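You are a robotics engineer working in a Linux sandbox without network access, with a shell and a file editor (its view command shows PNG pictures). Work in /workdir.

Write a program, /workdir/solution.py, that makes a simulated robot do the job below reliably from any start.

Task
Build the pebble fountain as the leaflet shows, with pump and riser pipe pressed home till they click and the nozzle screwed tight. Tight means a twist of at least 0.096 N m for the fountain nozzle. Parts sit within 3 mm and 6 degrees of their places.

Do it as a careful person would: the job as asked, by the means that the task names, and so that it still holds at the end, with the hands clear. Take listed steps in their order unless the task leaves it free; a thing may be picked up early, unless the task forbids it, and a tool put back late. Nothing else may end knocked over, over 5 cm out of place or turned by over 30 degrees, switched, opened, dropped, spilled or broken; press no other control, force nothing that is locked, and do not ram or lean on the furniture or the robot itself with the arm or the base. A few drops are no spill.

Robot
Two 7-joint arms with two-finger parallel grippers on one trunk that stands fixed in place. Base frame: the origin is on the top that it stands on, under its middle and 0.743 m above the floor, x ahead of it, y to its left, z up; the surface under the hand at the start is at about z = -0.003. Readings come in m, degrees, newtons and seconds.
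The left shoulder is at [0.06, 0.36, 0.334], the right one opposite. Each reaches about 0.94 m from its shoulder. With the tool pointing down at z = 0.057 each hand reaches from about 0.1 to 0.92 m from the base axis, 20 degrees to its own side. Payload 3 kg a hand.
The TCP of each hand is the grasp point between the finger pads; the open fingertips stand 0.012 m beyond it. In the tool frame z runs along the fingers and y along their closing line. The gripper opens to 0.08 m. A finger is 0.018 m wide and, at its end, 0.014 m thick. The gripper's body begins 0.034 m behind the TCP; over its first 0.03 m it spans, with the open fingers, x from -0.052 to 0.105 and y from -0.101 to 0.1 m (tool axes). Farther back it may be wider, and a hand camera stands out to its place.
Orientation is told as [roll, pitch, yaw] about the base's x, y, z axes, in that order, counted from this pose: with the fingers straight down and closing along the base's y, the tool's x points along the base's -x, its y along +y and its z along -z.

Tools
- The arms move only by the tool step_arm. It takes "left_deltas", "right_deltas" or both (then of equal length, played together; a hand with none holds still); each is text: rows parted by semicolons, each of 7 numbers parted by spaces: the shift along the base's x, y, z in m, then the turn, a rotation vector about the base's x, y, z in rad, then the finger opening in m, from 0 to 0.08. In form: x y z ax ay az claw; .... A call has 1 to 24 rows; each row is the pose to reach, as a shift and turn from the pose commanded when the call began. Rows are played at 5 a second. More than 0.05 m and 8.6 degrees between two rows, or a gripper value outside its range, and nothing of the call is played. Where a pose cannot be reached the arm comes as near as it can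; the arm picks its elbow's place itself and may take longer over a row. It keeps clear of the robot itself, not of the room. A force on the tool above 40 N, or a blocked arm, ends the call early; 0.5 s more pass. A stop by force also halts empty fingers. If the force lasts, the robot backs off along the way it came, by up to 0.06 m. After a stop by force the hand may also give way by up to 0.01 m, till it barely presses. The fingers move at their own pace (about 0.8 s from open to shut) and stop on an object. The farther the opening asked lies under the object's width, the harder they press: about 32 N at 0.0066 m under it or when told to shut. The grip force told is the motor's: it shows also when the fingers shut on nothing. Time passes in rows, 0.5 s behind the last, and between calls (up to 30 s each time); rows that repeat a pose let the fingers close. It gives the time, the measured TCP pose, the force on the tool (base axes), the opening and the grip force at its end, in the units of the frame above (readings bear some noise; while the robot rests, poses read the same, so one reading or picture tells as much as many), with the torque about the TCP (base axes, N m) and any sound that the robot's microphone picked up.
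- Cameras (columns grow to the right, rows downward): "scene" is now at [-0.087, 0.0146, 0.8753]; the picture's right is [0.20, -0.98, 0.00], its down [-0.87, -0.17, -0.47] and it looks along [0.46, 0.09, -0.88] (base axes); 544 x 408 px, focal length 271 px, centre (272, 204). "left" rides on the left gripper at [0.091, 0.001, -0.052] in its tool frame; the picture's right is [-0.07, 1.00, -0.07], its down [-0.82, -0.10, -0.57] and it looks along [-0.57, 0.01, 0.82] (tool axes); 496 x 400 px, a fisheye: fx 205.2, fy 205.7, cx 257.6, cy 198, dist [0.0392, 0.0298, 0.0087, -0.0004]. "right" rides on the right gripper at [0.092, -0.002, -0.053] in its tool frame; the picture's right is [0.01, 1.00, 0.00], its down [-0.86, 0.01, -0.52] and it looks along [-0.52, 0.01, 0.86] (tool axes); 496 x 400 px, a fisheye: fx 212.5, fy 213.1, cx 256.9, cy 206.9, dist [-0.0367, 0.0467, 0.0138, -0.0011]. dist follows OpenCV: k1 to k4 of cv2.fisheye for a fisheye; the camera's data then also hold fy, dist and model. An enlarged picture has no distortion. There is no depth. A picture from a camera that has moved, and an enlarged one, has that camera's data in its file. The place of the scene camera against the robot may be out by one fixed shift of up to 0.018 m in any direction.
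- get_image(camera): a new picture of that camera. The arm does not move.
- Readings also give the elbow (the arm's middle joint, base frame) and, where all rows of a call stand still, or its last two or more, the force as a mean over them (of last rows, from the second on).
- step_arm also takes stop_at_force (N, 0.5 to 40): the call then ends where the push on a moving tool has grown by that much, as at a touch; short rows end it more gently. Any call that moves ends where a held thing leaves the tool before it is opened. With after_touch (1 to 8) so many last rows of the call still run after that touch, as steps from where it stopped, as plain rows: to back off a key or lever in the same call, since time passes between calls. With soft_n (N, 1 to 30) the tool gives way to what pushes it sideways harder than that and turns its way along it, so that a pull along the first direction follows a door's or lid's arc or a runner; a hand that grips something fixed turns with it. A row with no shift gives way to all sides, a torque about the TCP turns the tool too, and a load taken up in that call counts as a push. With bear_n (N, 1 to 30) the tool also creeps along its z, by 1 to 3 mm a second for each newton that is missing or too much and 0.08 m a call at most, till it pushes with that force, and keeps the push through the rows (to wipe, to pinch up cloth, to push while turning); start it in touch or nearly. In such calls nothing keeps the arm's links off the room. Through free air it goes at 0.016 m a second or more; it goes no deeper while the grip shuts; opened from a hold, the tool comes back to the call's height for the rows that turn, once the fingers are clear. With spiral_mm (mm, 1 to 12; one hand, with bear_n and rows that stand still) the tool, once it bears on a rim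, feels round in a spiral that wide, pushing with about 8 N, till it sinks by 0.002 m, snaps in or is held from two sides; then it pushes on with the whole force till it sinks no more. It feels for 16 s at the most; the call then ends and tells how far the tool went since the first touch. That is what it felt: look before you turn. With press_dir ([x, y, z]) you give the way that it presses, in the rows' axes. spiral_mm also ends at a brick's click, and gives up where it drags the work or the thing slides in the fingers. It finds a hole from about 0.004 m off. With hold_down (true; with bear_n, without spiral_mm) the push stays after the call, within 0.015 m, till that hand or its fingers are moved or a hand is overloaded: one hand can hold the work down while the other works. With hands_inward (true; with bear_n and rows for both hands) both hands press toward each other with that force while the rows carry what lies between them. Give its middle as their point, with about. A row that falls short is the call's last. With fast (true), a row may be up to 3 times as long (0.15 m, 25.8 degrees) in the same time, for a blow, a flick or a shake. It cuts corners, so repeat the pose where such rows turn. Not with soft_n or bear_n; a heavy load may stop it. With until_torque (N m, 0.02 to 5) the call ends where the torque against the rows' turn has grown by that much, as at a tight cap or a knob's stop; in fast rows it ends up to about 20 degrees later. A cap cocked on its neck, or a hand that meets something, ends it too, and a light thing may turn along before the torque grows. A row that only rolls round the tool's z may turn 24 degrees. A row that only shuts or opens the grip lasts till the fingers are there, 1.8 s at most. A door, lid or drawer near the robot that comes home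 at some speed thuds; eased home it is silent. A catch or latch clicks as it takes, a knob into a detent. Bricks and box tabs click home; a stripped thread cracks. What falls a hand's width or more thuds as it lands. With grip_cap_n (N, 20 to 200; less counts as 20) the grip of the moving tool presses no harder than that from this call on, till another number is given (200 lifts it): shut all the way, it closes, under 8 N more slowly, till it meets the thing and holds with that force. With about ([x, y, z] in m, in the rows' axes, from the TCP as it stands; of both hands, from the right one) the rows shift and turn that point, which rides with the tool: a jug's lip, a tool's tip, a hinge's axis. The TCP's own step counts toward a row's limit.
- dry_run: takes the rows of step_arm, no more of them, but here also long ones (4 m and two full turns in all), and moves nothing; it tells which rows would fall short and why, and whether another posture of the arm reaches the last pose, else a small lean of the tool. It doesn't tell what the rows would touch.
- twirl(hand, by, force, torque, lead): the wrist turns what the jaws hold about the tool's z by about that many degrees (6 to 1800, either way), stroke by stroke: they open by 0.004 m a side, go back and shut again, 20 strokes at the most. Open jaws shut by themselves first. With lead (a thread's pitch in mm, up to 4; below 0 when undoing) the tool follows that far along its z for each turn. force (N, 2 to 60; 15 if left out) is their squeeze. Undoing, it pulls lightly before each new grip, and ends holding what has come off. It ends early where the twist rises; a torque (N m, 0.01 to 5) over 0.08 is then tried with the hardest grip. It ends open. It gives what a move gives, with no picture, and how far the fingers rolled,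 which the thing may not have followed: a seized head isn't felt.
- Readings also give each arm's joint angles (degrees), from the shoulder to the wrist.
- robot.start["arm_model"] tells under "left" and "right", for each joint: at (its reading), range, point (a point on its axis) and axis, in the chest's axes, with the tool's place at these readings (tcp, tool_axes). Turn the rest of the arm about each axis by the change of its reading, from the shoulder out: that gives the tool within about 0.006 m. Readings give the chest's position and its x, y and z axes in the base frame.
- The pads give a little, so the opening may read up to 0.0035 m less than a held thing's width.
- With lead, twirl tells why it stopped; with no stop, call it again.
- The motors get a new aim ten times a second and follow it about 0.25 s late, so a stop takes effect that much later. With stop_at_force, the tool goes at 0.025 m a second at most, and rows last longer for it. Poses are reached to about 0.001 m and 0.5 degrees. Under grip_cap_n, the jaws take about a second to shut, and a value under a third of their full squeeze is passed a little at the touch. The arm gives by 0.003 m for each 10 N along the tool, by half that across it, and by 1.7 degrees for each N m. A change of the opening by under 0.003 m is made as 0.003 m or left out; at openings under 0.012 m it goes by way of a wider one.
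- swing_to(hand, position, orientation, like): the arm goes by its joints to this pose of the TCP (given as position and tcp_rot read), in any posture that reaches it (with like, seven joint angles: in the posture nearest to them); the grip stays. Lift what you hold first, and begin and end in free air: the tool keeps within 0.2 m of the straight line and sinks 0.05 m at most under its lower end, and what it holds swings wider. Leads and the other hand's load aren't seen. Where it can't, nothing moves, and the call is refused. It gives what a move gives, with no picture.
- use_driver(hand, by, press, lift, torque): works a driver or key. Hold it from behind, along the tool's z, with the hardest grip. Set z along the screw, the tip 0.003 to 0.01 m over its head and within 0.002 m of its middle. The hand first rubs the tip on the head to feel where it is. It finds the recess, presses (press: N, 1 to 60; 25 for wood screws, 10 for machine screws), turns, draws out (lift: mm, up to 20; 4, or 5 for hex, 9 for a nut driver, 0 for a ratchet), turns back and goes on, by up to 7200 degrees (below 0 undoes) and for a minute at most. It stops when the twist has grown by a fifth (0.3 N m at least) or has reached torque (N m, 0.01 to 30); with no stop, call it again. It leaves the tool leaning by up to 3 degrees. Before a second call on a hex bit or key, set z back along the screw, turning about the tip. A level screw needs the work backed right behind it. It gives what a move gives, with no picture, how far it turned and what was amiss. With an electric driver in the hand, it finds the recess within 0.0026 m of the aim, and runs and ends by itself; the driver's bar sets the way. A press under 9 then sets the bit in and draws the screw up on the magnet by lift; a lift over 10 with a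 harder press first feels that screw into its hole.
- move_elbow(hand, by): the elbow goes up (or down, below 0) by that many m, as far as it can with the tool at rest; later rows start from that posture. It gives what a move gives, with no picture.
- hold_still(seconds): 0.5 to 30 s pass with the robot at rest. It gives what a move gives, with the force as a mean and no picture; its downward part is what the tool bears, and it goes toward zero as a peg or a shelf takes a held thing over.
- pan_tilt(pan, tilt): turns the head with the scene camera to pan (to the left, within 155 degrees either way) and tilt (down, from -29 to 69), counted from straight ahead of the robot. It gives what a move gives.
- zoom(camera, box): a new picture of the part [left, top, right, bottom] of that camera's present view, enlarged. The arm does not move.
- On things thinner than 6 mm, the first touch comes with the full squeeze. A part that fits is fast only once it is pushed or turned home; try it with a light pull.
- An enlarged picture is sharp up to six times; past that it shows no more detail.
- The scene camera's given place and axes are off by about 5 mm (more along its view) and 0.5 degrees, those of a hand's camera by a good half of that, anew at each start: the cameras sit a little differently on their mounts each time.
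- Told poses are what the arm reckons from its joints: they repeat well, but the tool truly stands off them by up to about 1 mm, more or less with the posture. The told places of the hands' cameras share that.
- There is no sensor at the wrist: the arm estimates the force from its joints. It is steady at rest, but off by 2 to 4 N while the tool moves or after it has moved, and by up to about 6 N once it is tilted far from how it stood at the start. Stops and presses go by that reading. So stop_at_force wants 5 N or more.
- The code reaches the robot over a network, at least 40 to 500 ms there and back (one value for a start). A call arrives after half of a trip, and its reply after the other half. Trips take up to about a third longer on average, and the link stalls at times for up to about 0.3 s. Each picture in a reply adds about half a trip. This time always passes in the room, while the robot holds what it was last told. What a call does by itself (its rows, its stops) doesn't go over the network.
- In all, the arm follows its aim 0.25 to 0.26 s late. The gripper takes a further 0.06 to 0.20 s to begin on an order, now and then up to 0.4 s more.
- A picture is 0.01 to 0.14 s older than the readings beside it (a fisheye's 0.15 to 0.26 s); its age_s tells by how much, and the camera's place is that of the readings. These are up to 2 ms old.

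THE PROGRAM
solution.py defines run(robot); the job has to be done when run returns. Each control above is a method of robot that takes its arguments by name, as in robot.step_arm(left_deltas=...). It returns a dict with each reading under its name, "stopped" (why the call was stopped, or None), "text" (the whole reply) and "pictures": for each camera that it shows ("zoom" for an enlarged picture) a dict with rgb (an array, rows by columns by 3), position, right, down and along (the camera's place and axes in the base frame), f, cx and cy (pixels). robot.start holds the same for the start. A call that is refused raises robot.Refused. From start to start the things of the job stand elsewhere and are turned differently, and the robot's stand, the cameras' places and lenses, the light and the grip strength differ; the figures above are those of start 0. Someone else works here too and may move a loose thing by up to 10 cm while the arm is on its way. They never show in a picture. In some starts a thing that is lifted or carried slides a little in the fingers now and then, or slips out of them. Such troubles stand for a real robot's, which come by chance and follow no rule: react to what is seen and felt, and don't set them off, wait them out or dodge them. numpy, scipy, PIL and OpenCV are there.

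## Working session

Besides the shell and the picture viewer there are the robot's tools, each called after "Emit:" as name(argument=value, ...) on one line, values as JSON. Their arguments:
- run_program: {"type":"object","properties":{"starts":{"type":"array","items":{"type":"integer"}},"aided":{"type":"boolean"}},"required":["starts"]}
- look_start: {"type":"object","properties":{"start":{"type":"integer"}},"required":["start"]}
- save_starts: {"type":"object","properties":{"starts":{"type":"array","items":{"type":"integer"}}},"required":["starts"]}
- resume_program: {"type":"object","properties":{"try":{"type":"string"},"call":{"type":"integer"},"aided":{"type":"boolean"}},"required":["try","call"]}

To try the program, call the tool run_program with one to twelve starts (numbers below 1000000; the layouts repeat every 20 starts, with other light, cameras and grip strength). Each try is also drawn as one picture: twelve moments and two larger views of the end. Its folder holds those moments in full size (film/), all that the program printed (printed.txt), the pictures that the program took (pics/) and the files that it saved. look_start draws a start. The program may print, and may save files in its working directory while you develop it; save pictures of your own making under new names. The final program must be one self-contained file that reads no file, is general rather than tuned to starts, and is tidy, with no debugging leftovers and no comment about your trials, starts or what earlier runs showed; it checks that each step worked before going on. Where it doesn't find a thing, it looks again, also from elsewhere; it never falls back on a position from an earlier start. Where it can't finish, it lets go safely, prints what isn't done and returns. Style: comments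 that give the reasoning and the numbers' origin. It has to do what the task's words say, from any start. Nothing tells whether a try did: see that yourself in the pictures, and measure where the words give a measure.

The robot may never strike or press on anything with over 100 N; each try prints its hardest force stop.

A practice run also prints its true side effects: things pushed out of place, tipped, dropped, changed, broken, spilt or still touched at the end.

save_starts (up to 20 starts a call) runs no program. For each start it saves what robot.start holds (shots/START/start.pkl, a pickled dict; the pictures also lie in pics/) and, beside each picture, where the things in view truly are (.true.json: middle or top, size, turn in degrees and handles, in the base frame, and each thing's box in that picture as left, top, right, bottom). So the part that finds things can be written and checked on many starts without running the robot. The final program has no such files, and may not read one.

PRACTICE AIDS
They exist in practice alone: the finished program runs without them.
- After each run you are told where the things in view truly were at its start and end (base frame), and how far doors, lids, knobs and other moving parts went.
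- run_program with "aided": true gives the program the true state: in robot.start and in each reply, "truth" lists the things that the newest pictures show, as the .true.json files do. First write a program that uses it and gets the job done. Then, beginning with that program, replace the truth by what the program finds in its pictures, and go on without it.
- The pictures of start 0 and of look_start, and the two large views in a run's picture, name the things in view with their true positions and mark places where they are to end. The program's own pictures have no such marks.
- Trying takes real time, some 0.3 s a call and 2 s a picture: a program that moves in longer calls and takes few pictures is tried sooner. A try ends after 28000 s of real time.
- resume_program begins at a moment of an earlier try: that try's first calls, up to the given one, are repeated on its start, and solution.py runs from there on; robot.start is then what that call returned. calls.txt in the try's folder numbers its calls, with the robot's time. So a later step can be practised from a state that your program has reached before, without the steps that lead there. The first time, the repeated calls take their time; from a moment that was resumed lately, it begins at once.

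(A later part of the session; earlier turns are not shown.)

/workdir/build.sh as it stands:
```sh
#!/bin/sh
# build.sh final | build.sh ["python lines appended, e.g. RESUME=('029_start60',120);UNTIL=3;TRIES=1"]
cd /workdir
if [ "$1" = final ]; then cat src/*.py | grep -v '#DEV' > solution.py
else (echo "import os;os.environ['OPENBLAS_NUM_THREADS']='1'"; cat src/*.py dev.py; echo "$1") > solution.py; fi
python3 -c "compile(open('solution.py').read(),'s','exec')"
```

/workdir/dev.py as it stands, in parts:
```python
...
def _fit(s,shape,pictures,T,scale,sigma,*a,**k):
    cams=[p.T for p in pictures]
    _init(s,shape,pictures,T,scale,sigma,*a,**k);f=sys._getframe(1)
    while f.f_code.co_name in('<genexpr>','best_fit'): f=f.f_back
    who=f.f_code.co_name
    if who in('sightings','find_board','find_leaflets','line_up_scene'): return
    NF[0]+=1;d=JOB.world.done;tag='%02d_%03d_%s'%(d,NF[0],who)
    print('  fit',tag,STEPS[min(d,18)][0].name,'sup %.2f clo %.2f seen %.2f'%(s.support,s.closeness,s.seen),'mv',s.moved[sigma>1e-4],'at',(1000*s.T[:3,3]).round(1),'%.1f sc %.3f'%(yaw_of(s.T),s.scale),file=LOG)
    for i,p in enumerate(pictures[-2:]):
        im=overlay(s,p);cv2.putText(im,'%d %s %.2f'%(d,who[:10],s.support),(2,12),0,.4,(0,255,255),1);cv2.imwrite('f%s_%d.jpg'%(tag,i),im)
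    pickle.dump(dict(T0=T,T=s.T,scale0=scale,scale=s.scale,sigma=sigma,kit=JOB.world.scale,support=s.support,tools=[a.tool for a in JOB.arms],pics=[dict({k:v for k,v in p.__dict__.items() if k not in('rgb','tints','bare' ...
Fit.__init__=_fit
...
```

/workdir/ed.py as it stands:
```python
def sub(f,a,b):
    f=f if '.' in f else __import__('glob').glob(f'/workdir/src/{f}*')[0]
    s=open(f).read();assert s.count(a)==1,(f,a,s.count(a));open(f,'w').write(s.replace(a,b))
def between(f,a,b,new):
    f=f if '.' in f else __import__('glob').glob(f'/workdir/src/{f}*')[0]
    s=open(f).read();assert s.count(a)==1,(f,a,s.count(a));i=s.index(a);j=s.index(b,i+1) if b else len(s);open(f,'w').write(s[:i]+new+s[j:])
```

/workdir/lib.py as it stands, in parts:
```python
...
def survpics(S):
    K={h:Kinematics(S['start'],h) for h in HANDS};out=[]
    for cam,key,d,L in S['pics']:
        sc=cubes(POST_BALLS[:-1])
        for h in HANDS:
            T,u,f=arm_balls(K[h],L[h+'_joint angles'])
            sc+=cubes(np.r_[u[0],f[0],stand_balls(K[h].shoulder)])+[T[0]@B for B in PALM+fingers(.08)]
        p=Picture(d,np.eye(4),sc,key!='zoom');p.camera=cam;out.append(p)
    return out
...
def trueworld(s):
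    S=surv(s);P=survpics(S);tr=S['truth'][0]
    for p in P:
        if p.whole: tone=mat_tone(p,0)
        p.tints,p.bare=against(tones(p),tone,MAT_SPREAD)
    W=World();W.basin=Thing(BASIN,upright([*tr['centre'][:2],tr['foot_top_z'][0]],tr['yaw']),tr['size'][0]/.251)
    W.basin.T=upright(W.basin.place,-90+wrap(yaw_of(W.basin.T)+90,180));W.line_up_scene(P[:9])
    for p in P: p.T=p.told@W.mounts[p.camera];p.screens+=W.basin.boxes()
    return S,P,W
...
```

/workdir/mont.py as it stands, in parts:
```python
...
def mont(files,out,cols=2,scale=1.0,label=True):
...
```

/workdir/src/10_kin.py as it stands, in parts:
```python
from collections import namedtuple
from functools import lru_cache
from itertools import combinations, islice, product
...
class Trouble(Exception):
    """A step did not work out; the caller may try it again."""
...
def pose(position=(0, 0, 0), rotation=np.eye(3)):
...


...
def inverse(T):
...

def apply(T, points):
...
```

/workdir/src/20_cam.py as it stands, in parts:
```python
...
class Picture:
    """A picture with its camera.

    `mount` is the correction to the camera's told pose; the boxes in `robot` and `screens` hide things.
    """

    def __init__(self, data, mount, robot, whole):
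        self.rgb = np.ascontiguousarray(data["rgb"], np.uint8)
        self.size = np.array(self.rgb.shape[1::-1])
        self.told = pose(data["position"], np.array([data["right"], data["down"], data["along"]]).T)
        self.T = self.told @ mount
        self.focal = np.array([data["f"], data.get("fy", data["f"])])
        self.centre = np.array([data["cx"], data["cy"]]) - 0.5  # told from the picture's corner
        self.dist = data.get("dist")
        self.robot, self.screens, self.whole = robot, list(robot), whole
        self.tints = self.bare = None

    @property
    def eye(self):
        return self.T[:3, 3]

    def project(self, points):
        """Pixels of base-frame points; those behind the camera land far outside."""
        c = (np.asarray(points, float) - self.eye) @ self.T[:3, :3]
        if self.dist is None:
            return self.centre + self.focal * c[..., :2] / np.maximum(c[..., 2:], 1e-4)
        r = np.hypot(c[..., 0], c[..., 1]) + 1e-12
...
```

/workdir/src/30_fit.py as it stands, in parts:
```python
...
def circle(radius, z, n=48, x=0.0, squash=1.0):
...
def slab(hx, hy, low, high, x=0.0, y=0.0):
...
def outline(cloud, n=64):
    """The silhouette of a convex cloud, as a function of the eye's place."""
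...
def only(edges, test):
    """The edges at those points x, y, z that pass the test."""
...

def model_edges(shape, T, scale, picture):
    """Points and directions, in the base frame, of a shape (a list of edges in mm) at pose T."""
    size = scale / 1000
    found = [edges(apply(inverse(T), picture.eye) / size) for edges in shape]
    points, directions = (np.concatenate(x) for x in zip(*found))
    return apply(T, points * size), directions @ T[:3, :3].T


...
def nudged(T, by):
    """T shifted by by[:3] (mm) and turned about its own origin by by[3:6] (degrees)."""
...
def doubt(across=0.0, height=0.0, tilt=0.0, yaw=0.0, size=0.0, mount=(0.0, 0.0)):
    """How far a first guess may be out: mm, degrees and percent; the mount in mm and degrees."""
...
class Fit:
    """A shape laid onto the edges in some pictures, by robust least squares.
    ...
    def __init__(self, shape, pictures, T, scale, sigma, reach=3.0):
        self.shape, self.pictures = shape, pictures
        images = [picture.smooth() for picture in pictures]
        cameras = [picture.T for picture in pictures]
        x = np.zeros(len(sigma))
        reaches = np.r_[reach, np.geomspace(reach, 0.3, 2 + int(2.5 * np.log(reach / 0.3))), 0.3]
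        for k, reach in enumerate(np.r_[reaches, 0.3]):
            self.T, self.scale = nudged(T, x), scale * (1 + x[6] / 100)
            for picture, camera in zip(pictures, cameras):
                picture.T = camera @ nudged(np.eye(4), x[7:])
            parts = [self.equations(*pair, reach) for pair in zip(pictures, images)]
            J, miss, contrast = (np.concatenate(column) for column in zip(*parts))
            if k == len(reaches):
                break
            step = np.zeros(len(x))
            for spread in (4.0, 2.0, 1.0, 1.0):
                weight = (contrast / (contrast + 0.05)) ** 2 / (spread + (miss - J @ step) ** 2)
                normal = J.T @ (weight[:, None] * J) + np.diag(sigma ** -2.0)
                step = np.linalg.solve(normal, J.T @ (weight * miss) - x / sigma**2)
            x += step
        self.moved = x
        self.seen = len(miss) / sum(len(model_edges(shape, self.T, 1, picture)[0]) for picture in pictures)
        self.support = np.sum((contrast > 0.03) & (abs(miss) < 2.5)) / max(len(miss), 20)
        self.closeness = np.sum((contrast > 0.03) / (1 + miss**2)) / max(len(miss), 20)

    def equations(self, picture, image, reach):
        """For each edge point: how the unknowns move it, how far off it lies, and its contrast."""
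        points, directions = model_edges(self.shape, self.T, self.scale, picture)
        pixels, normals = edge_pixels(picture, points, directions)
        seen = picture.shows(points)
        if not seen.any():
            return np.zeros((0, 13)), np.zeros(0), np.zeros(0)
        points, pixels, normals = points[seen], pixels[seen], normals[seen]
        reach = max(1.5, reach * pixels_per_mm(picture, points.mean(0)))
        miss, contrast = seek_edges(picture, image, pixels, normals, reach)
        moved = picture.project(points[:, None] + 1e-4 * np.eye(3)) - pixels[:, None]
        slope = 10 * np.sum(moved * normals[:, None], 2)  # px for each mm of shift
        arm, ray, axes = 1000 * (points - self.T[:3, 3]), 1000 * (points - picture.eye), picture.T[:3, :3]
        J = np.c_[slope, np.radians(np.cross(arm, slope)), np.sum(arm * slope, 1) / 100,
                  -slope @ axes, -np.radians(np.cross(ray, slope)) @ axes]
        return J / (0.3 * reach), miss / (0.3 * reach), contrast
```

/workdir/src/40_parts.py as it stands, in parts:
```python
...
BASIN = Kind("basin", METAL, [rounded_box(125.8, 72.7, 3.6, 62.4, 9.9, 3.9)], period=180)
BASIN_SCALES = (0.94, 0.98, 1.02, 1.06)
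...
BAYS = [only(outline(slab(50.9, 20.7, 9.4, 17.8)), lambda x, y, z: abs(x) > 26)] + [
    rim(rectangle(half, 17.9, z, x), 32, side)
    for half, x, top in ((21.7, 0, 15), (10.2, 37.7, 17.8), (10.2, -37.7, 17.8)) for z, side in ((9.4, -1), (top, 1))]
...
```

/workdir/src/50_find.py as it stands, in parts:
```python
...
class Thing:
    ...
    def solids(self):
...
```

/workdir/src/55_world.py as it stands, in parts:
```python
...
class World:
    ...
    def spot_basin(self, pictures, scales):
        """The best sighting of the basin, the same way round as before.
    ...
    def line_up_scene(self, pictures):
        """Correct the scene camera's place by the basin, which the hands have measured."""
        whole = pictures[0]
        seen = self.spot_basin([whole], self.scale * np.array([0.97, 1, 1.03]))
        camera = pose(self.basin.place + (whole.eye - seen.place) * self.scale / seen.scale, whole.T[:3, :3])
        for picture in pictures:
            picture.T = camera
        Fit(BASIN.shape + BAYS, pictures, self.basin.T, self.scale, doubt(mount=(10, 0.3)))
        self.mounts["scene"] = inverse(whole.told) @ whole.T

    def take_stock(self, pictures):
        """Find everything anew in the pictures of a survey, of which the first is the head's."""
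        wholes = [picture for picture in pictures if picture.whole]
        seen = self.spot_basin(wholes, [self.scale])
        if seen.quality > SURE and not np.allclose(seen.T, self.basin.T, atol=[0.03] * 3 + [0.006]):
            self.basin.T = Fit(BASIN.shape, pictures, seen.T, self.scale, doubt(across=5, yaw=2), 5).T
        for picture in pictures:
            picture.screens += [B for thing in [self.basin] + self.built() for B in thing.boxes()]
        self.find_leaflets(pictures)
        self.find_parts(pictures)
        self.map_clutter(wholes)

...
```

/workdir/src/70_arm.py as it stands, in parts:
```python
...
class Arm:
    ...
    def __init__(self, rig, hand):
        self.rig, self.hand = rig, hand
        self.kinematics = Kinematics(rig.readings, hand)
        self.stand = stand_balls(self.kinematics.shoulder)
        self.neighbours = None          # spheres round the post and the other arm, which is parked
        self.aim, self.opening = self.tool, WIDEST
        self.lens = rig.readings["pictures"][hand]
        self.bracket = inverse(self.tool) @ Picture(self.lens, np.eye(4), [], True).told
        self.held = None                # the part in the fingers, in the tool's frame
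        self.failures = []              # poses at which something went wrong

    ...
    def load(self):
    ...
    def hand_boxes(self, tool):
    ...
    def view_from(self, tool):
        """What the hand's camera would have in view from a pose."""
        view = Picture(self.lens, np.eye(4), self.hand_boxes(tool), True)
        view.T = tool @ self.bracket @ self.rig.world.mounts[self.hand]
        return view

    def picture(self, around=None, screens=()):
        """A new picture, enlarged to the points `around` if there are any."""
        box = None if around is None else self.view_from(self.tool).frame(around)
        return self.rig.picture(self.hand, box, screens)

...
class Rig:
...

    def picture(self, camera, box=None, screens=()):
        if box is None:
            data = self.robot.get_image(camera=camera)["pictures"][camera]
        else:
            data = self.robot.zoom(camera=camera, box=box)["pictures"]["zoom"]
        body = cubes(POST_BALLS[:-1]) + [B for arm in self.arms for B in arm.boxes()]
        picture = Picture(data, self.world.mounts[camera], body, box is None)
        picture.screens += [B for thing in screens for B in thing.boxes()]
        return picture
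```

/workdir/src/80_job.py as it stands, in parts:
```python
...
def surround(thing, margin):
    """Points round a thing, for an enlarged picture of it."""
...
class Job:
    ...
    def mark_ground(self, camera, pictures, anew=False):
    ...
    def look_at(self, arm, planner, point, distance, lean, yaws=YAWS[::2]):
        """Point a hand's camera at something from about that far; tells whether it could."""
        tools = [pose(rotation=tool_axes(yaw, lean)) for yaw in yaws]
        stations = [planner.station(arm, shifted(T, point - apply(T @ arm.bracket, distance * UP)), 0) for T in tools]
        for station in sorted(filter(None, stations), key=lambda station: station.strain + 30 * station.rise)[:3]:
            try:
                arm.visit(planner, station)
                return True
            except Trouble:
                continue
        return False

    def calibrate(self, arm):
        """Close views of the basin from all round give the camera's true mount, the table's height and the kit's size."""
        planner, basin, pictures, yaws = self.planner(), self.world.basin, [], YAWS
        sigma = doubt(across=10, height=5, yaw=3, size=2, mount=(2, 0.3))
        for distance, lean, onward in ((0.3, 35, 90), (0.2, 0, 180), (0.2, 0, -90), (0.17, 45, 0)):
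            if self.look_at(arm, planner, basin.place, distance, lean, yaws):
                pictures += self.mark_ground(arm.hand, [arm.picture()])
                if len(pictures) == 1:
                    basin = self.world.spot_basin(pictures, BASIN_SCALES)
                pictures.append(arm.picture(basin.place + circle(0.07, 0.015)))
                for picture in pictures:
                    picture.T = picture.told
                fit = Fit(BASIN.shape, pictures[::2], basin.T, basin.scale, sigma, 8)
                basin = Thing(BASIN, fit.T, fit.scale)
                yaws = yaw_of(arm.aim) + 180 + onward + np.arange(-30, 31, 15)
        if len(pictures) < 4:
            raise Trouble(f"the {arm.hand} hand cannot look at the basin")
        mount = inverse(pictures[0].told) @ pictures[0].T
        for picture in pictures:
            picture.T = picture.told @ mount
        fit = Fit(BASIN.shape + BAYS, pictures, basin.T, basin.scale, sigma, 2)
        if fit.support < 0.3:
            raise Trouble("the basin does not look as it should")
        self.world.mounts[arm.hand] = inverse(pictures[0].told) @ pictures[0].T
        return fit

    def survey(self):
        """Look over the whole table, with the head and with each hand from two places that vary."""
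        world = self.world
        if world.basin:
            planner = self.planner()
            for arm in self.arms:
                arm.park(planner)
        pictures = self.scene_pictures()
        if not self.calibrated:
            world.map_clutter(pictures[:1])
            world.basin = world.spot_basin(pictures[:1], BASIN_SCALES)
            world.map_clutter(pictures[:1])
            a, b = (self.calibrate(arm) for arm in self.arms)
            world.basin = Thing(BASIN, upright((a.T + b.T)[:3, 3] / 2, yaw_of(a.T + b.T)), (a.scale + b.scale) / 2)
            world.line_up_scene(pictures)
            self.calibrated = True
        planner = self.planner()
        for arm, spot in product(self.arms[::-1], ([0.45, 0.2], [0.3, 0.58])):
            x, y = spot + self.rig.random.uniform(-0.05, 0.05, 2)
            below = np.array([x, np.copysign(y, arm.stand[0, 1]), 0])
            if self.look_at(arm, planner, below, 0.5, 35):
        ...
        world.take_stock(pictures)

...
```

Emit:
run_program(starts=[60])

```text
start 60: the program ran to its end; ended at 250 s after 149 calls; force stops 0; side effects: none; picture: runs/029_start60/film.png
truly, at the start (base frame, m): fountain basin middle [0.407, 0.142, 0.028], turned -100.0 degrees; filter cartridge middle [0.433, 0.315, 0.014], turned -65.0 degrees; filter cartridge middle [0.247, 0.255, 0.014], turned 7.0 degrees; fountain deck middle [0.295, 0.474, 0.007], turned -22.0 degrees; candle cup middle [0.118, -0.174, 0.004], turned -132.0 degrees; tea light middle [0.478, -0.278, 0.005], turned -15.0 degrees; candle cup middle [0.297, -0.242, 0.004], turned 72.0 degrees; tea light middle [0.246, 0.032, 0.005], turned 12.0 degrees; grey pebble middle [0.361, -0.14, 0.006], turned 149.0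 degrees; spacer ring middle [0.495, 0.598, 0.003], turned -51.0 degrees; red pebble middle [0.183, -0.261, 0.006], turned -8.0 degrees; spacer ring middle [0.652, 0.47, 0.003], turned 73.0 degrees; white pebble middle [0.506, -0.077, 0.006], turned 171.0 degrees; spacer ring middle [0.679, 0.259, 0.003], turned 88.0 degrees; black pebble middle [0.519, 0.063, 0.006], turned -14.0 degrees; spacer ring middle [0.287, 0.141, 0.003], turned -160.0 degrees
truly, at the end (base frame, m): fountain basin middle [0.407, 0.142, 0.028], turned -100.0 degrees; filter cartridge middle [0.433, 0.315, 0.014], turned -65.0 degrees; filter cartridge middle [0.247, 0.255, 0.014], turned 7.0 degrees; fountain deck middle [0.295, 0.474, 0.007], turned -22.0 degrees; candle cup middle [0.118, -0.174, 0.004], turned -132.0 degrees; tea light middle [0.478, -0.278, 0.005], turned -15.0 degrees; candle cup middle [0.297, -0.242, 0.004], turned 72.0 degrees; tea light middle [0.246, 0.032, 0.005], turned 12.0 degrees; grey pebble middle [0.361, -0.14, 0.006], turned 149.0 degrees; spacer ring middle [0.495, 0.598, 0.003], turned -51.0 degrees; red pebble middle [0.183, -0.261, 0.006], turned -8.0 degrees; white pebble middle [0.506, -0.077, 0.006], turned 171.0 degrees; black pebble middle [0.519, 0.063, 0.006], turned -14.0 degrees; spacer ring middle [0.287, 0.141, 0.003], turned -160.0 degrees; yellow pebble middle [0.379, -0.317, 0.005], turned 85.0 degrees; fountain pump middle [0.233, -0.139, 0.017], turned -150.0 degrees
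the pump did not click
Not done: pump, filter, filter, pipe, deck, grey pebble, ring, red pebble, ring, white pebble, ring, black pebble, ring, yellow pebble, nozzle, cup, cup, tea light, tea light
steps 0 calls 149 real 207 cpu 37
```

```bash
cd /workdir && cat > fm.py <<'EOF'
import sys,glob,cv2
from mont import mont
fs=sum((sorted(glob.glob(f'/workdir/runs/{a.split("/")[0]}*/f{a.split("/")[1]}*.jpg')) for a in sys.argv[1:]),[])
mont([cv2.imread(f) for f in fs],'/workdir/tmp/a.png',min(6,len(fs)),1);print(len(fs))
EOF
grep -v "swing\|visit" runs/029_start60/log.txt | cut -c1-190; python3 fm.py 029/00_01[1-9]
```

```text
1 2 glide<raise_arms l [499.6 110.2 420.5] F [-0.8, -1.3, 0.6] w 0.08  
2 3 glide<raise_arms r [ 499.8 -299.3  420.4] F [0.3, -1.4, 0.6] w 0.08  
5 9 survey r [ 358.  -569.   482.2] F [1.2, -1.1, 0.3] w 0.08  
  fit 00_001_calibrate pump sup 1.00 clo 0.90 seen 1.00 mv [ 0.9   0.36  0.08 -0.01  0.03  0.03 -0.03  0.01 -0.15 -0.15 -0.  ] at [405.4 141.8   0.1] -100.0 sc 0.988
  fit 00_002_calibrate pump sup 0.99 clo 0.88 seen 1.00 mv [ 0.32 -0.07 -0.98  0.04  0.43 -0.   -0.18 -0.23 -0.17 -0.2  -0.06] at [405.7 141.8  -0.9] -99.9 sc 0.992
  fit 00_003_calibrate pump sup 0.99 clo 0.87 seen 0.97 mv [ 0.43  0.33 -0.71  0.12  1.19  0.14  0.62 -3.41 -0.1  -0.25 -0.21] at [406.1 142.1  -1.6] -99.8 sc 1.004
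  fit 00_004_calibrate pump sup 0.95 clo 0.71 seen 0.85 mv [ 0.27 -0.19  0.36 -0.25 -0.03  0.17  0.77 -0.08  0.14 -0.12  0.22] at [406.4 141.9  -1.2] -100.0 sc 1.003
  fit 00_005_calibrate pump sup 1.00 clo 0.97 seen 0.95 mv [ 0.26  0.34  0.03 -0.01  0.01  0.02  0.    0.    0.01 -0.08  0.  ] at [406.1 141.6   0. ] -100.4 sc 0.981
  fit 00_006_calibrate pump sup 1.00 clo 0.95 seen 0.97 mv [ 0.31 -0.87 -4.3   0.04  1.67  0.79  0.66 -0.72  0.26 -0.08 -0.06] at [406.4 140.8  -4.3] -100.4 sc 0.997
  fit 00_007_calibrate pump sup 1.00 clo 0.92 seen 0.93 mv [ 0.06  0.97  1.63  0.01  0.54  1.24  0.5  -3.86  0.15 -0.3  -0.16] at [406.4 141.7  -2.6] -100.3 sc 1.003
  fit 00_008_calibrate pump sup 0.97 clo 0.75 seen 0.84 mv [-0.06  0.01  0.67 -0.17 -0.3   0.49  0.77 -0.    0.11 -0.13  0.2 ] at [406.4 141.7  -2. ] -100.5 sc 1.000
== step 0 pump call 79
  fit 00_009_examine pump sup 0.93 clo 0.71 seen 1.00 mv [ 0.18 -0.03  0.73  0.42] at [184.3 -42.2  -0.9] 50.9 sc 1.002
85 147 glide<move<take l [184.1 -42.2 114.2] F [-1.4, -0.4, 1.5] w 0.0429  
86 149 glide<move<take l [183.9 -41.5  61.4] F [-2.1, -0.3, 1.5] w 0.0429  
87 152 glide<take l [184.2 -42.5  24.1] F [-1.0, 0.7, 1.4] w 0.0429  
88 154 jaws<take l [184.2 -42.5  24.2] F [-1.0, 0.6, 1.6] w 0.0343  
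  fit 00_010_take pump sup 0.87 clo 0.62 seen 0.95 mv [ 0.55  0.71  0.02 -0.1   1.73] at [183.4 -43.9  -1.6] 50.8 sc 1.019
90 157 glide<move<take l [183.9 -41.8  64.5] F [-1.0, 0.4, -0.6] w 0.0343  
  fit 00_011_check_hold pump sup 0.93 clo 0.64 seen 0.91 mv [-0.11  0.44  0.04] at [406.2 142.4 110.6] 79.5 sc 1.019
95 165 glide<move<measure_seat<insert l [376.6 143.4 101.6] F [-0.9, -0.2, 0.2] w 0.0343  
97 167 glide<move<measure_seat<insert l [432.6 128.  101.4] F [-0.1, -0.6, 0.1] w 0.0343  
  fit 00_012_measure_seat pump sup 0.80 clo 0.45 seen 0.87 mv [0.25 0.59 1.87 0.2 ] at [406.6 142.4   0.3] -100.1 sc 1.002
  fit 00_013_measure_seat pump sup 0.80 clo 0.45 seen 0.87 mv [-0.35  1.19  1.87  0.2 ] at [406.6 142.4   0.3] -100.1 sc 1.002
99 169 glide<move<insert l [406.7 143.6 101.7] F [-0.5, -0.1, 0.4] w 0.0343  
100 171 glide<move<insert l [406.9 143.3  48.6] F [-1.6, -0.2, -0.2] w 0.0343  
101 173 glide<insert l [407.3 143.4  40.5] F [-0.7, -0.8, 2.2] w 0.0343 STOP stopped in row 8 (left hand): the force on the tool changed by as much 
  in pump: left 4.1 short 0.0 depth 8.0 off [0.25 0.59 1.87] err [ 0.52 -0.17]
102 175 glide<move<insert l [406.9 143.6  56.6] F [-0.8, -0.6, -0.2] w 0.0343  
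103 177 glide<move<insert l [406.3 143.8 105.6] F [-0.5, -0.4, -1.3] w 0.0343  
104 178 insert l [407.4 143.8 105.3] F [-0.6, -0.3, -1.5] w 0.0343  
  fit 00_014_check_hold pump sup 0.92 clo 0.59 seen 0.95 mv [ 0.34  0.24 -0.06] at [407.6 142.9  79.5] 80.0 sc 1.019
106 180 glide<move<measure_seat<insert l [376.5 142.7 101.7] F [0.1, 0.2, 0.3] w 0.0343  
108 182 glide<move<measure_seat<insert l [432.4 128.  101.7] F [-1.8, -0.3, -0.5] w 0.0343  
  fit 00_015_measure_seat pump sup 0.83 clo 0.62 seen 0.87 mv [0.1  0.63 1.66 0.18] at [406.5 142.5   0.1] -100.1 sc 1.002
  fit 00_016_measure_seat pump sup 0.83 clo 0.62 seen 0.87 mv [0.1  0.63 1.66 0.18] at [406.5 142.5   0.1] -100.1 sc 1.002
110 184 glide<move<insert l [406.  143.  101.5] F [-0.2, -0.1, -0.1] w 0.0343  
111 186 glide<move<insert l [406.6 143.2  47.7] F [0.0, -0.1, 0.8] w 0.0343  
112 188 glide<insert l [406.5 143.2  40.5] F [-1.2, -0.5, 1.4] w 0.0343 STOP stopped in row 8 (left hand): the force on the tool changed by as much 
  in pump: left 4.3 short 0.0 depth 8.0 off [0.1  0.63 1.66] err [ 0.21 -0.18]
113 190 glide<move<insert l [406.2 143.1  55.7] F [-0.5, 0.4, -0.7] w 0.0343  
114 192 glide<move<insert l [406.  143.5 105.7] F [-0.2, -0.6, -0.2] w 0.0343  
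115 193 insert l [406.  143.5 105.7] F [-0.2, -0.6, -0.1] w 0.0343  
  fit 00_017_check_hold pump sup 0.84 clo 0.56 seen 0.90 mv [-0.46 -0.37  0.  ] at [405.8 142.2  79.9] 80.0 sc 1.019
117 195 glide<move<measure_seat<insert l [376.6 143.5 101.8] F [-0.5, -1.3, 0.7] w 0.0343  
119 197 glide<move<measure_seat<insert l [432.6 128.1 101.4] F [-0.9, -0.6, 0.7] w 0.0343  
  fit 00_018_measure_seat pump sup 0.79 clo 0.64 seen 0.87 mv [0.18 0.64 1.83 0.18] at [406.6 142.5   0.2] -100.1 sc 1.002
  fit 00_019_measure_seat pump sup 0.79 clo 0.64 seen 0.87 mv [-0.42  0.64  1.83  0.18] at [406.6 142.5   0.2] -100.1 sc 1.002
121 199 glide<move<insert l [407.  144.8 101.5] F [-0.4, -0.6, 1.0] w 0.0343  
122 201 glide<move<insert l [407.1 144.6  48.3] F [-0.1, -0.4, 1.2] w 0.0343  
123 203 glide<insert l [407.  144.4  40.6] F [-0.6, -0.4, 1.3] w 0.0343 STOP stopped in row 7 (left hand): the force on the tool changed by as much 
  in pump: left 4.3 short 0.0 depth 8.0 off [0.18 0.64 1.83] err [-0.04 -0.54]
124 205 glide<move<insert l [407.  144.7  56.5] F [-1.1, -0.1, -0.1] w 0.0343  
125 207 glide<move<insert l [406.8 145.1 105. ] F [0.0, -0.4, 0.2] w 0.0343  
126 208 insert l [406.8 145.1 104.9] F [-0.1, -0.4, 0.2] w 0.0343  
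  fit 00_020_check_hold pump sup 0.83 clo 0.54 seen 0.90 mv [ 0.11 -0.4   0.07] at [406.7 143.4  79.1] 80.0 sc 1.019
128 210 glide<move<measure_seat<insert l [376.6 143.3 101.4] F [-0.1, -0.3, -1.1] w 0.0343  
130 212 glide<move<measure_seat<insert l [432.6 128.6 101.5] F [-1.6, 0.3, 1.1] w 0.0343  
  fit 00_021_measure_seat pump sup 0.75 clo 0.52 seen 0.87 mv [0.15 0.87 2.01 0.2 ] at [406.5 142.7   0.4] -100.1 sc 1.002
  fit 00_022_measure_seat pump sup 0.75 clo 0.52 seen 0.87 mv [-0.45  0.87  2.01  0.2 ] at [406.5 142.7   0.4] -100.1 sc 1.002
132 214 glide<move<insert l [406.3 143.1 101.6] F [-0.1, -0.3, -0.8] w 0.0343  
133 216 glide<move<insert l [406.2 143.5  48.4] F [-0.1, 0.2, 0.5] w 0.0343  
134 219 glide<insert l [406.1 143.9  40.4] F [-0.2, -0.6, 1.0] w 0.0343 STOP stopped in row 9 (left hand): the force on the tool changed by as much 
  in pump: left 3.9 short 0.0 depth 8.0 off [0.15 0.87 2.01] err [-0.37  0.7 ]
135 222 press<press_home l [406.1 140.8  36.6] F [-4.7, -4.2, 17.2] w 0.0343  
136 224 press<press_home l [406.1 140.5  35.5] F [-9.4, -2.7, 28.5] w 0.0343  
137 227 press<press_home l [406.2 140.5  35.3] F [-8.6, -2.6, 28.4] w 0.0343  
138 228 glide<press_home l [406.6 141.4  35.6] F [-2.8, -2.4, 8.3] w 0.0343  
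143 236 glide<move<lay_down<free_hands l [ 231.4 -139.    48.9] F [0.0, 0.1, 0.5] w 0.0343  
144 238 glide<lower<lay_down<free_hands l [ 231.4 -139.2   32.3] F [-0.2, -0.6, 1.1] w 0.0343  
145 240 glide<lower<lay_down<free_hands l [ 231.8 -139.3   25.7] F [0.6, 0.7, 2.2] w 0.0343 STOP stopped in row 7 (left hand): the force on the tool changed by as much 
146 242 jaws<let_go<lay_down<free_hands<stand_clear l [ 231.8 -139.4   25.6] F [0.7, 0.2, 2.0] w 0.0425  
147 245 glide<move<lay_down<free_hands l [ 231.4 -138.8   75.6] F [-0.1, -0.3, 0.2] w 0.0425  
15
```

View /workdir/tmp/a.png

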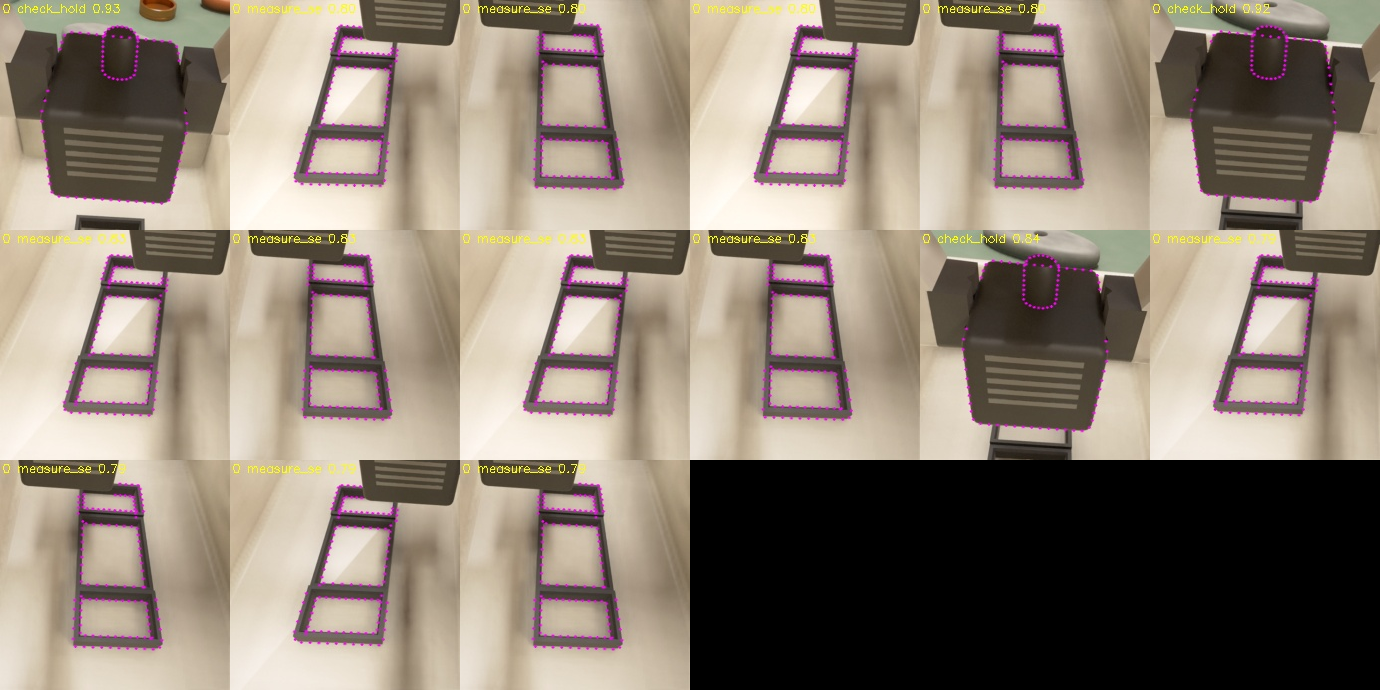

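```bash
cd /workdir && cat > tmp/e.py <<'EOF'
from ed import *
between('20','    `mount` is the','        self.focal','''    `mount` corrects the camera's told pose, in the frame of the `carrier` (a hand, or the camera itself).
    The boxes in `screens`, at first those of the `robot`, hide what is behind them.
    """

    def __init__(self, data, carrier=None, mount=np.eye(4), robot=(), whole=True):
        self.rgb = np.ascontiguousarray(data["rgb"], np.uint8)
        self.size = np.array(self.rgb.shape[1::-1])
        told = pose(data["position"], np.array([data["right"], data["down"], data["along"]]).T)
        self.carrier = told if carrier is None else carrier
        self.bracket = inverse(self.carrier) @ told
        self.remount(mount)
''')
sub('20','''    @property
    def eye''','''    def remount(self, mount):
        self.mount, self.T = mount, self.carrier @ mount @ self.bracket

    @property
    def eye''')
sub('30','cameras = [picture.T for picture in pictures]','mounts = [picture.mount for picture in pictures]')
sub('30','''            for picture, camera in zip(pictures, cameras):
                picture.T = camera @ nudged(np.eye(4), x[7:])''','''            for picture, mount in zip(pictures, mounts):
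                picture.remount(nudged(mount, x[7:]))''')
sub('30','''        arm, ray, axes = 1000 * (points - self.T[:3, 3]), 1000 * (points - picture.eye), picture.T[:3, :3]
''','''        arm, ray = (1000 * (points - T[:3, 3]) for T in (self.T, picture.carrier))
        axes = picture.carrier[:3, :3]
''')
between('55','        camera = pose(self.basin.place','    def take_stock','''        eye = self.basin.place + (whole.eye - seen.place) * self.scale / seen.scale
        for picture in pictures:
            picture.remount(pose(apply(inverse(whole.carrier), eye)))
        Fit(BASIN.shape + BAYS, pictures, self.basin.T, self.scale, doubt(mount=(10, 0.3)))
        self.mounts["scene"] = whole.mount

''')
between('70','        self.lens =','        self.held = None','''        self.lens = Picture(rig.readings["pictures"][hand], self.tool)
''')
between('70','        view = Picture(self.lens','        return view','''        view = copy(self.lens)
        view.carrier, view.screens = tool, self.hand_boxes(tool)
        view.remount(self.rig.world.mounts[self.hand])
''')
sub('70','self.rig.picture(self.hand, box, screens)','self.rig.picture(self.hand, box, self.tool, screens)')
sub('70','camera, box=None, screens=()','camera, box=None, carrier=None, screens=()')
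sub('70','Picture(data, self.world','Picture(data, carrier, self.world')
sub('10','from functools','from copy import copy\nfrom functools')
sub('80','arm.bracket','arm.lens.bracket')
sub('30','def model_edges','''def fingertips(opening):
    """The edges of the pads, in the tool's frame, that the hand's camera sees against the background."""
    inner = 500 * opening
    return [only(outline(slab(8.75, 5, -6, 12.2, y=side * (inner + 5)), 120),
                 lambda x, y, z: (z > -4) & (abs(y) < inner + 8)) for side in (1, -1)]


def model_edges''')
between('80','    def calibrate(self','    def survey(self','''    def calibrate(self, arm):
        """Find a camera's true mount, and with it the basin, the table's height and the kit's size.

        The fingertips tell how the camera is shifted; views of the basin from all round, how it is turned."""
        world, planner, pictures = self.world, self.planner(), []
        if not self.look_at(arm, planner, world.basin.place, 0.3, 35):
            raise Trouble(f"the {arm.hand} hand cannot look at the basin")
        tips = [arm.picture(apply(arm.tool, slab(0.014, 0.012, -0.008, 0.018, y=y))) for y in (-0.043, 0.043)]
        Fit(fingertips(arm.width), tips, arm.tool, 1, doubt(mount=(3, 0.05)), 4)
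        world.mounts[arm.hand] = tips[0].mount
        basin = world.spot_basin(self.mark_ground(arm.hand, [arm.picture()]), BASIN_SCALES)
        for view in range(4):
            if view == 0 or self.look_at(arm, planner, basin.place, 0.22, 0, 120 * view + np.arange(-30, 31, 15)):
                pictures += [arm.picture(basin.solids()[0] + [0, 0, 0]), arm.picture(basin.place + circle(0.07, 0.015))]
        sigma = doubt(across=10, height=5, yaw=3, size=2, mount=(0, 0.2))
        fit = Fit(BASIN.shape, pictures[::2], basin.T, basin.scale, sigma, 8)
        for picture in pictures:
            picture.remount(pictures[0].mount)
        fit = Fit(BASIN.shape + BAYS, pictures, fit.T, fit.scale, sigma, 2)
        if len(pictures) < 4 or fit.support < 0.3:
            raise Trouble("the basin does not look as it should")
        world.mounts[arm.hand] = pictures[0].mount
        return fit

''')
sub('80','basin.solids()[0] + [0, 0, 0]','surround(basin, 0.015)')
sub('lib.py',"Picture(d,np.eye(4),sc,key","Picture(d,None,np.eye(4),sc,key")
sub('lib.py',"p.T=p.told@W.mounts[p.camera]","p.remount(W.mounts[p.camera])")
sub('dev.py',"cams=[p.T for","cams=[p.mount for")
sub('dev.py',",T=c,rgb",",mount=c,rgb")
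open('lib.py','a').write('''
def loadfit(f):
    D=pickle.load(open(f,'rb'));P=[]
    for d in D['pics']:
        p=Picture.__new__(Picture);p.__dict__.update(d);p.rgb=cv2.imdecode(p.rgb,1);p.remount(p.mount);P.append(p)
    return D,P
''')
EOF
PYTHONPATH=. python3 tmp/e.py; ./build.sh "UNTIL=6;TRIES=1"; sed -n 1,60p runs/029_start60/log.txt | grep "swing\|REF" | cut -c1-120 | head -24
```

```text
3 6 swing<raise_arms l [357.2 568.9 482. ] F [-1.3, -1.0, 0.3] w 0.08  
4 7 swing<raise_arms r [ 357.6 -569.2  482. ] F [1.6, -1.1, 0.0] w 0.08  
15 15 swing<travel<visit<look_at<calibrate l [394.2 172.2 302.8] F [-1.7, 0.3, -0.3] w 0.08  
16 16 swing<travel<visit<look_at<calibrate l [394.4 172.1 202.8] F [-1.7, -0.4, 0.0] w 0.08  
20 20 swing<travel<visit<look_at<calibrate l [394.4 172.3 302.3] F [-1.0, -0.8, -1.6] w 0.08  
21 26 swing<travel<visit<look_at<calibrate l [437.5 128.3 263.2] F [-1.3, -0.8, 0.1] w 0.08  
25 29 swing<travel<visit<look_at<calibrate l [437.5 128.9 362.5] F [-1.6, -0.8, -0.3] w 0.08  
26 35 swing<travel<visit<look_at<calibrate l [371.  137.9 202.2] F [0.0, 0.0, 0.7] w 0.08  
27 36 swing<travel<visit<look_at<calibrate l [370.4 137.8 102.3] F [-0.9, 0.1, 0.8] w 0.08  
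31 42 swing<travel<park<visit<look_at l [306.7 226.9 568.6] F [-0.8, -0.1, 1.0] w 0.08  
32 44 swing<travel<park<visit<look_at l [357.6 569.  481.6] F [-0.4, -0.1, 0.2] w 0.08  
33 47 swing<travel<visit<look_at<calibrate r [412.2 -42.3 501. ] F [0.7, -1.7, -1.0] w 0.08  
34 swing_to REFUSED it found no way there; nothing moved
35 48 swing<travel<visit<look_at<calibrate r [412.4 -42.4 601.2] F [-0.3, -1.1, -0.9] w 0.08  
36 50 swing<travel<visit<look_at<calibrate r [ 448.  -268.9  638.3] F [0.3, 0.0, -0.8] w 0.08  
37 54 swing<travel<visit<look_at<calibrate r [347.3 163.6 310.5] F [0.0, -1.1, -0.4] w 0.08  
38 swing_to REFUSED it found no way there; nothing moved
39 55 swing<travel<visit<look_at<calibrate r [348.1 163.1 410.1] F [0.6, -2.1, -0.3] w 0.08  
40 56 swing<travel<visit<look_at<calibrate r [329.4 166.6 341.6] F [1.1, -0.8, -0.5] w 0.08  
41 58 swing<travel<visit<look_at<calibrate r [347.7 163.7 310.6] F [0.4, -1.8, 0.3] w 0.08  
42 swing_to REFUSED it found no way there; nothing moved
43 59 swing<travel<visit<look_at<calibrate r [347.6 163.4 410.8] F [0.5, -2.4, 0.6] w 0.08  
44 61 swing<travel<visit<look_at<calibrate r [414.9  22.4 307.8] F [0.0, -1.5, -0.1] w 0.08  
45 62 swing<travel<visit<look_at<calibrate r [347.4 164.  310.9] F [0.5, -1.1, -0.9] w 0.08  
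```

Emit:
run_program(starts=[60])

```text
start 60: the program ran to its end; ended at 465 s after 290 calls; force stops 0; side effects: none; picture: runs/030_start60/film.png
truly, at the start (base frame, m): fountain basin middle [0.407, 0.142, 0.028], turned -100.0 degrees; filter cartridge middle [0.433, 0.315, 0.014], turned -65.0 degrees; filter cartridge middle [0.247, 0.255, 0.014], turned 7.0 degrees; fountain deck middle [0.295, 0.474, 0.007], turned -22.0 degrees; candle cup middle [0.118, -0.174, 0.004], turned -132.0 degrees; tea light middle [0.478, -0.278, 0.005], turned -15.0 degrees; candle cup middle [0.297, -0.242, 0.004], turned 72.0 degrees; tea light middle [0.246, 0.032, 0.005], turned 12.0 degrees; grey pebble middle [0.361, -0.14, 0.006], turned 149.0 degrees; spacer ring middle [0.495, 0.598, 0.003], turned -51.0 degrees; red pebble middle [0.183, -0.261, 0.006], turned -8.0 degrees; spacer ring middle [0.652, 0.47, 0.003], turned 73.0 degrees; white pebble middle [0.506, -0.077, 0.006], turned 171.0 degrees; spacer ring middle [0.679, 0.259, 0.003], turned 88.0 degrees; black pebble middle [0.519, 0.063, 0.006], turned -14.0 degrees; spacer ring middle [0.287, 0.141, 0.003], turned -160.0 degrees
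truly, at the end (base frame, m): fountain basin middle [0.407, 0.142, 0.028], turned -100.0 degrees; fountain deck middle [0.407, 0.142, 0.059], turned -100.0 degrees; candle cup middle [0.118, -0.174, 0.004], turned -132.0 degrees; tea light middle [0.478, -0.278, 0.005], turned -15.0 degrees; candle cup middle [0.297, -0.242, 0.004], turned 72.0 degrees; tea light middle [0.246, 0.032, 0.005], turned 12.0 degrees; grey pebble middle [0.407, 0.14, 0.078], turned -101.0 degrees; spacer ring middle [0.495, 0.598, 0.003], turned -51.0 degrees; red pebble middle [0.183, -0.261, 0.006], turned -8.0 degrees; spacer ring middle [0.652, 0.47, 0.003], turned 73.0 degrees; white pebble middle [0.506, -0.077, 0.006], turned 171.0 degrees; spacer ring middle [0.679, 0.259, 0.003], turned 88.0 degrees; black pebble middle [0.519, 0.063, 0.006], turned -14.0 degrees; spacer ring middle [0.287, 0.141, 0.003], turned -160.0 degrees; yellow pebble middle [0.379, -0.317, 0.005], turned 85.0 degrees; riser pipe middle [0.407, 0.142, 0.122], turned 164.0 degrees
steps 6 calls 290 real 374 cpu 45
```

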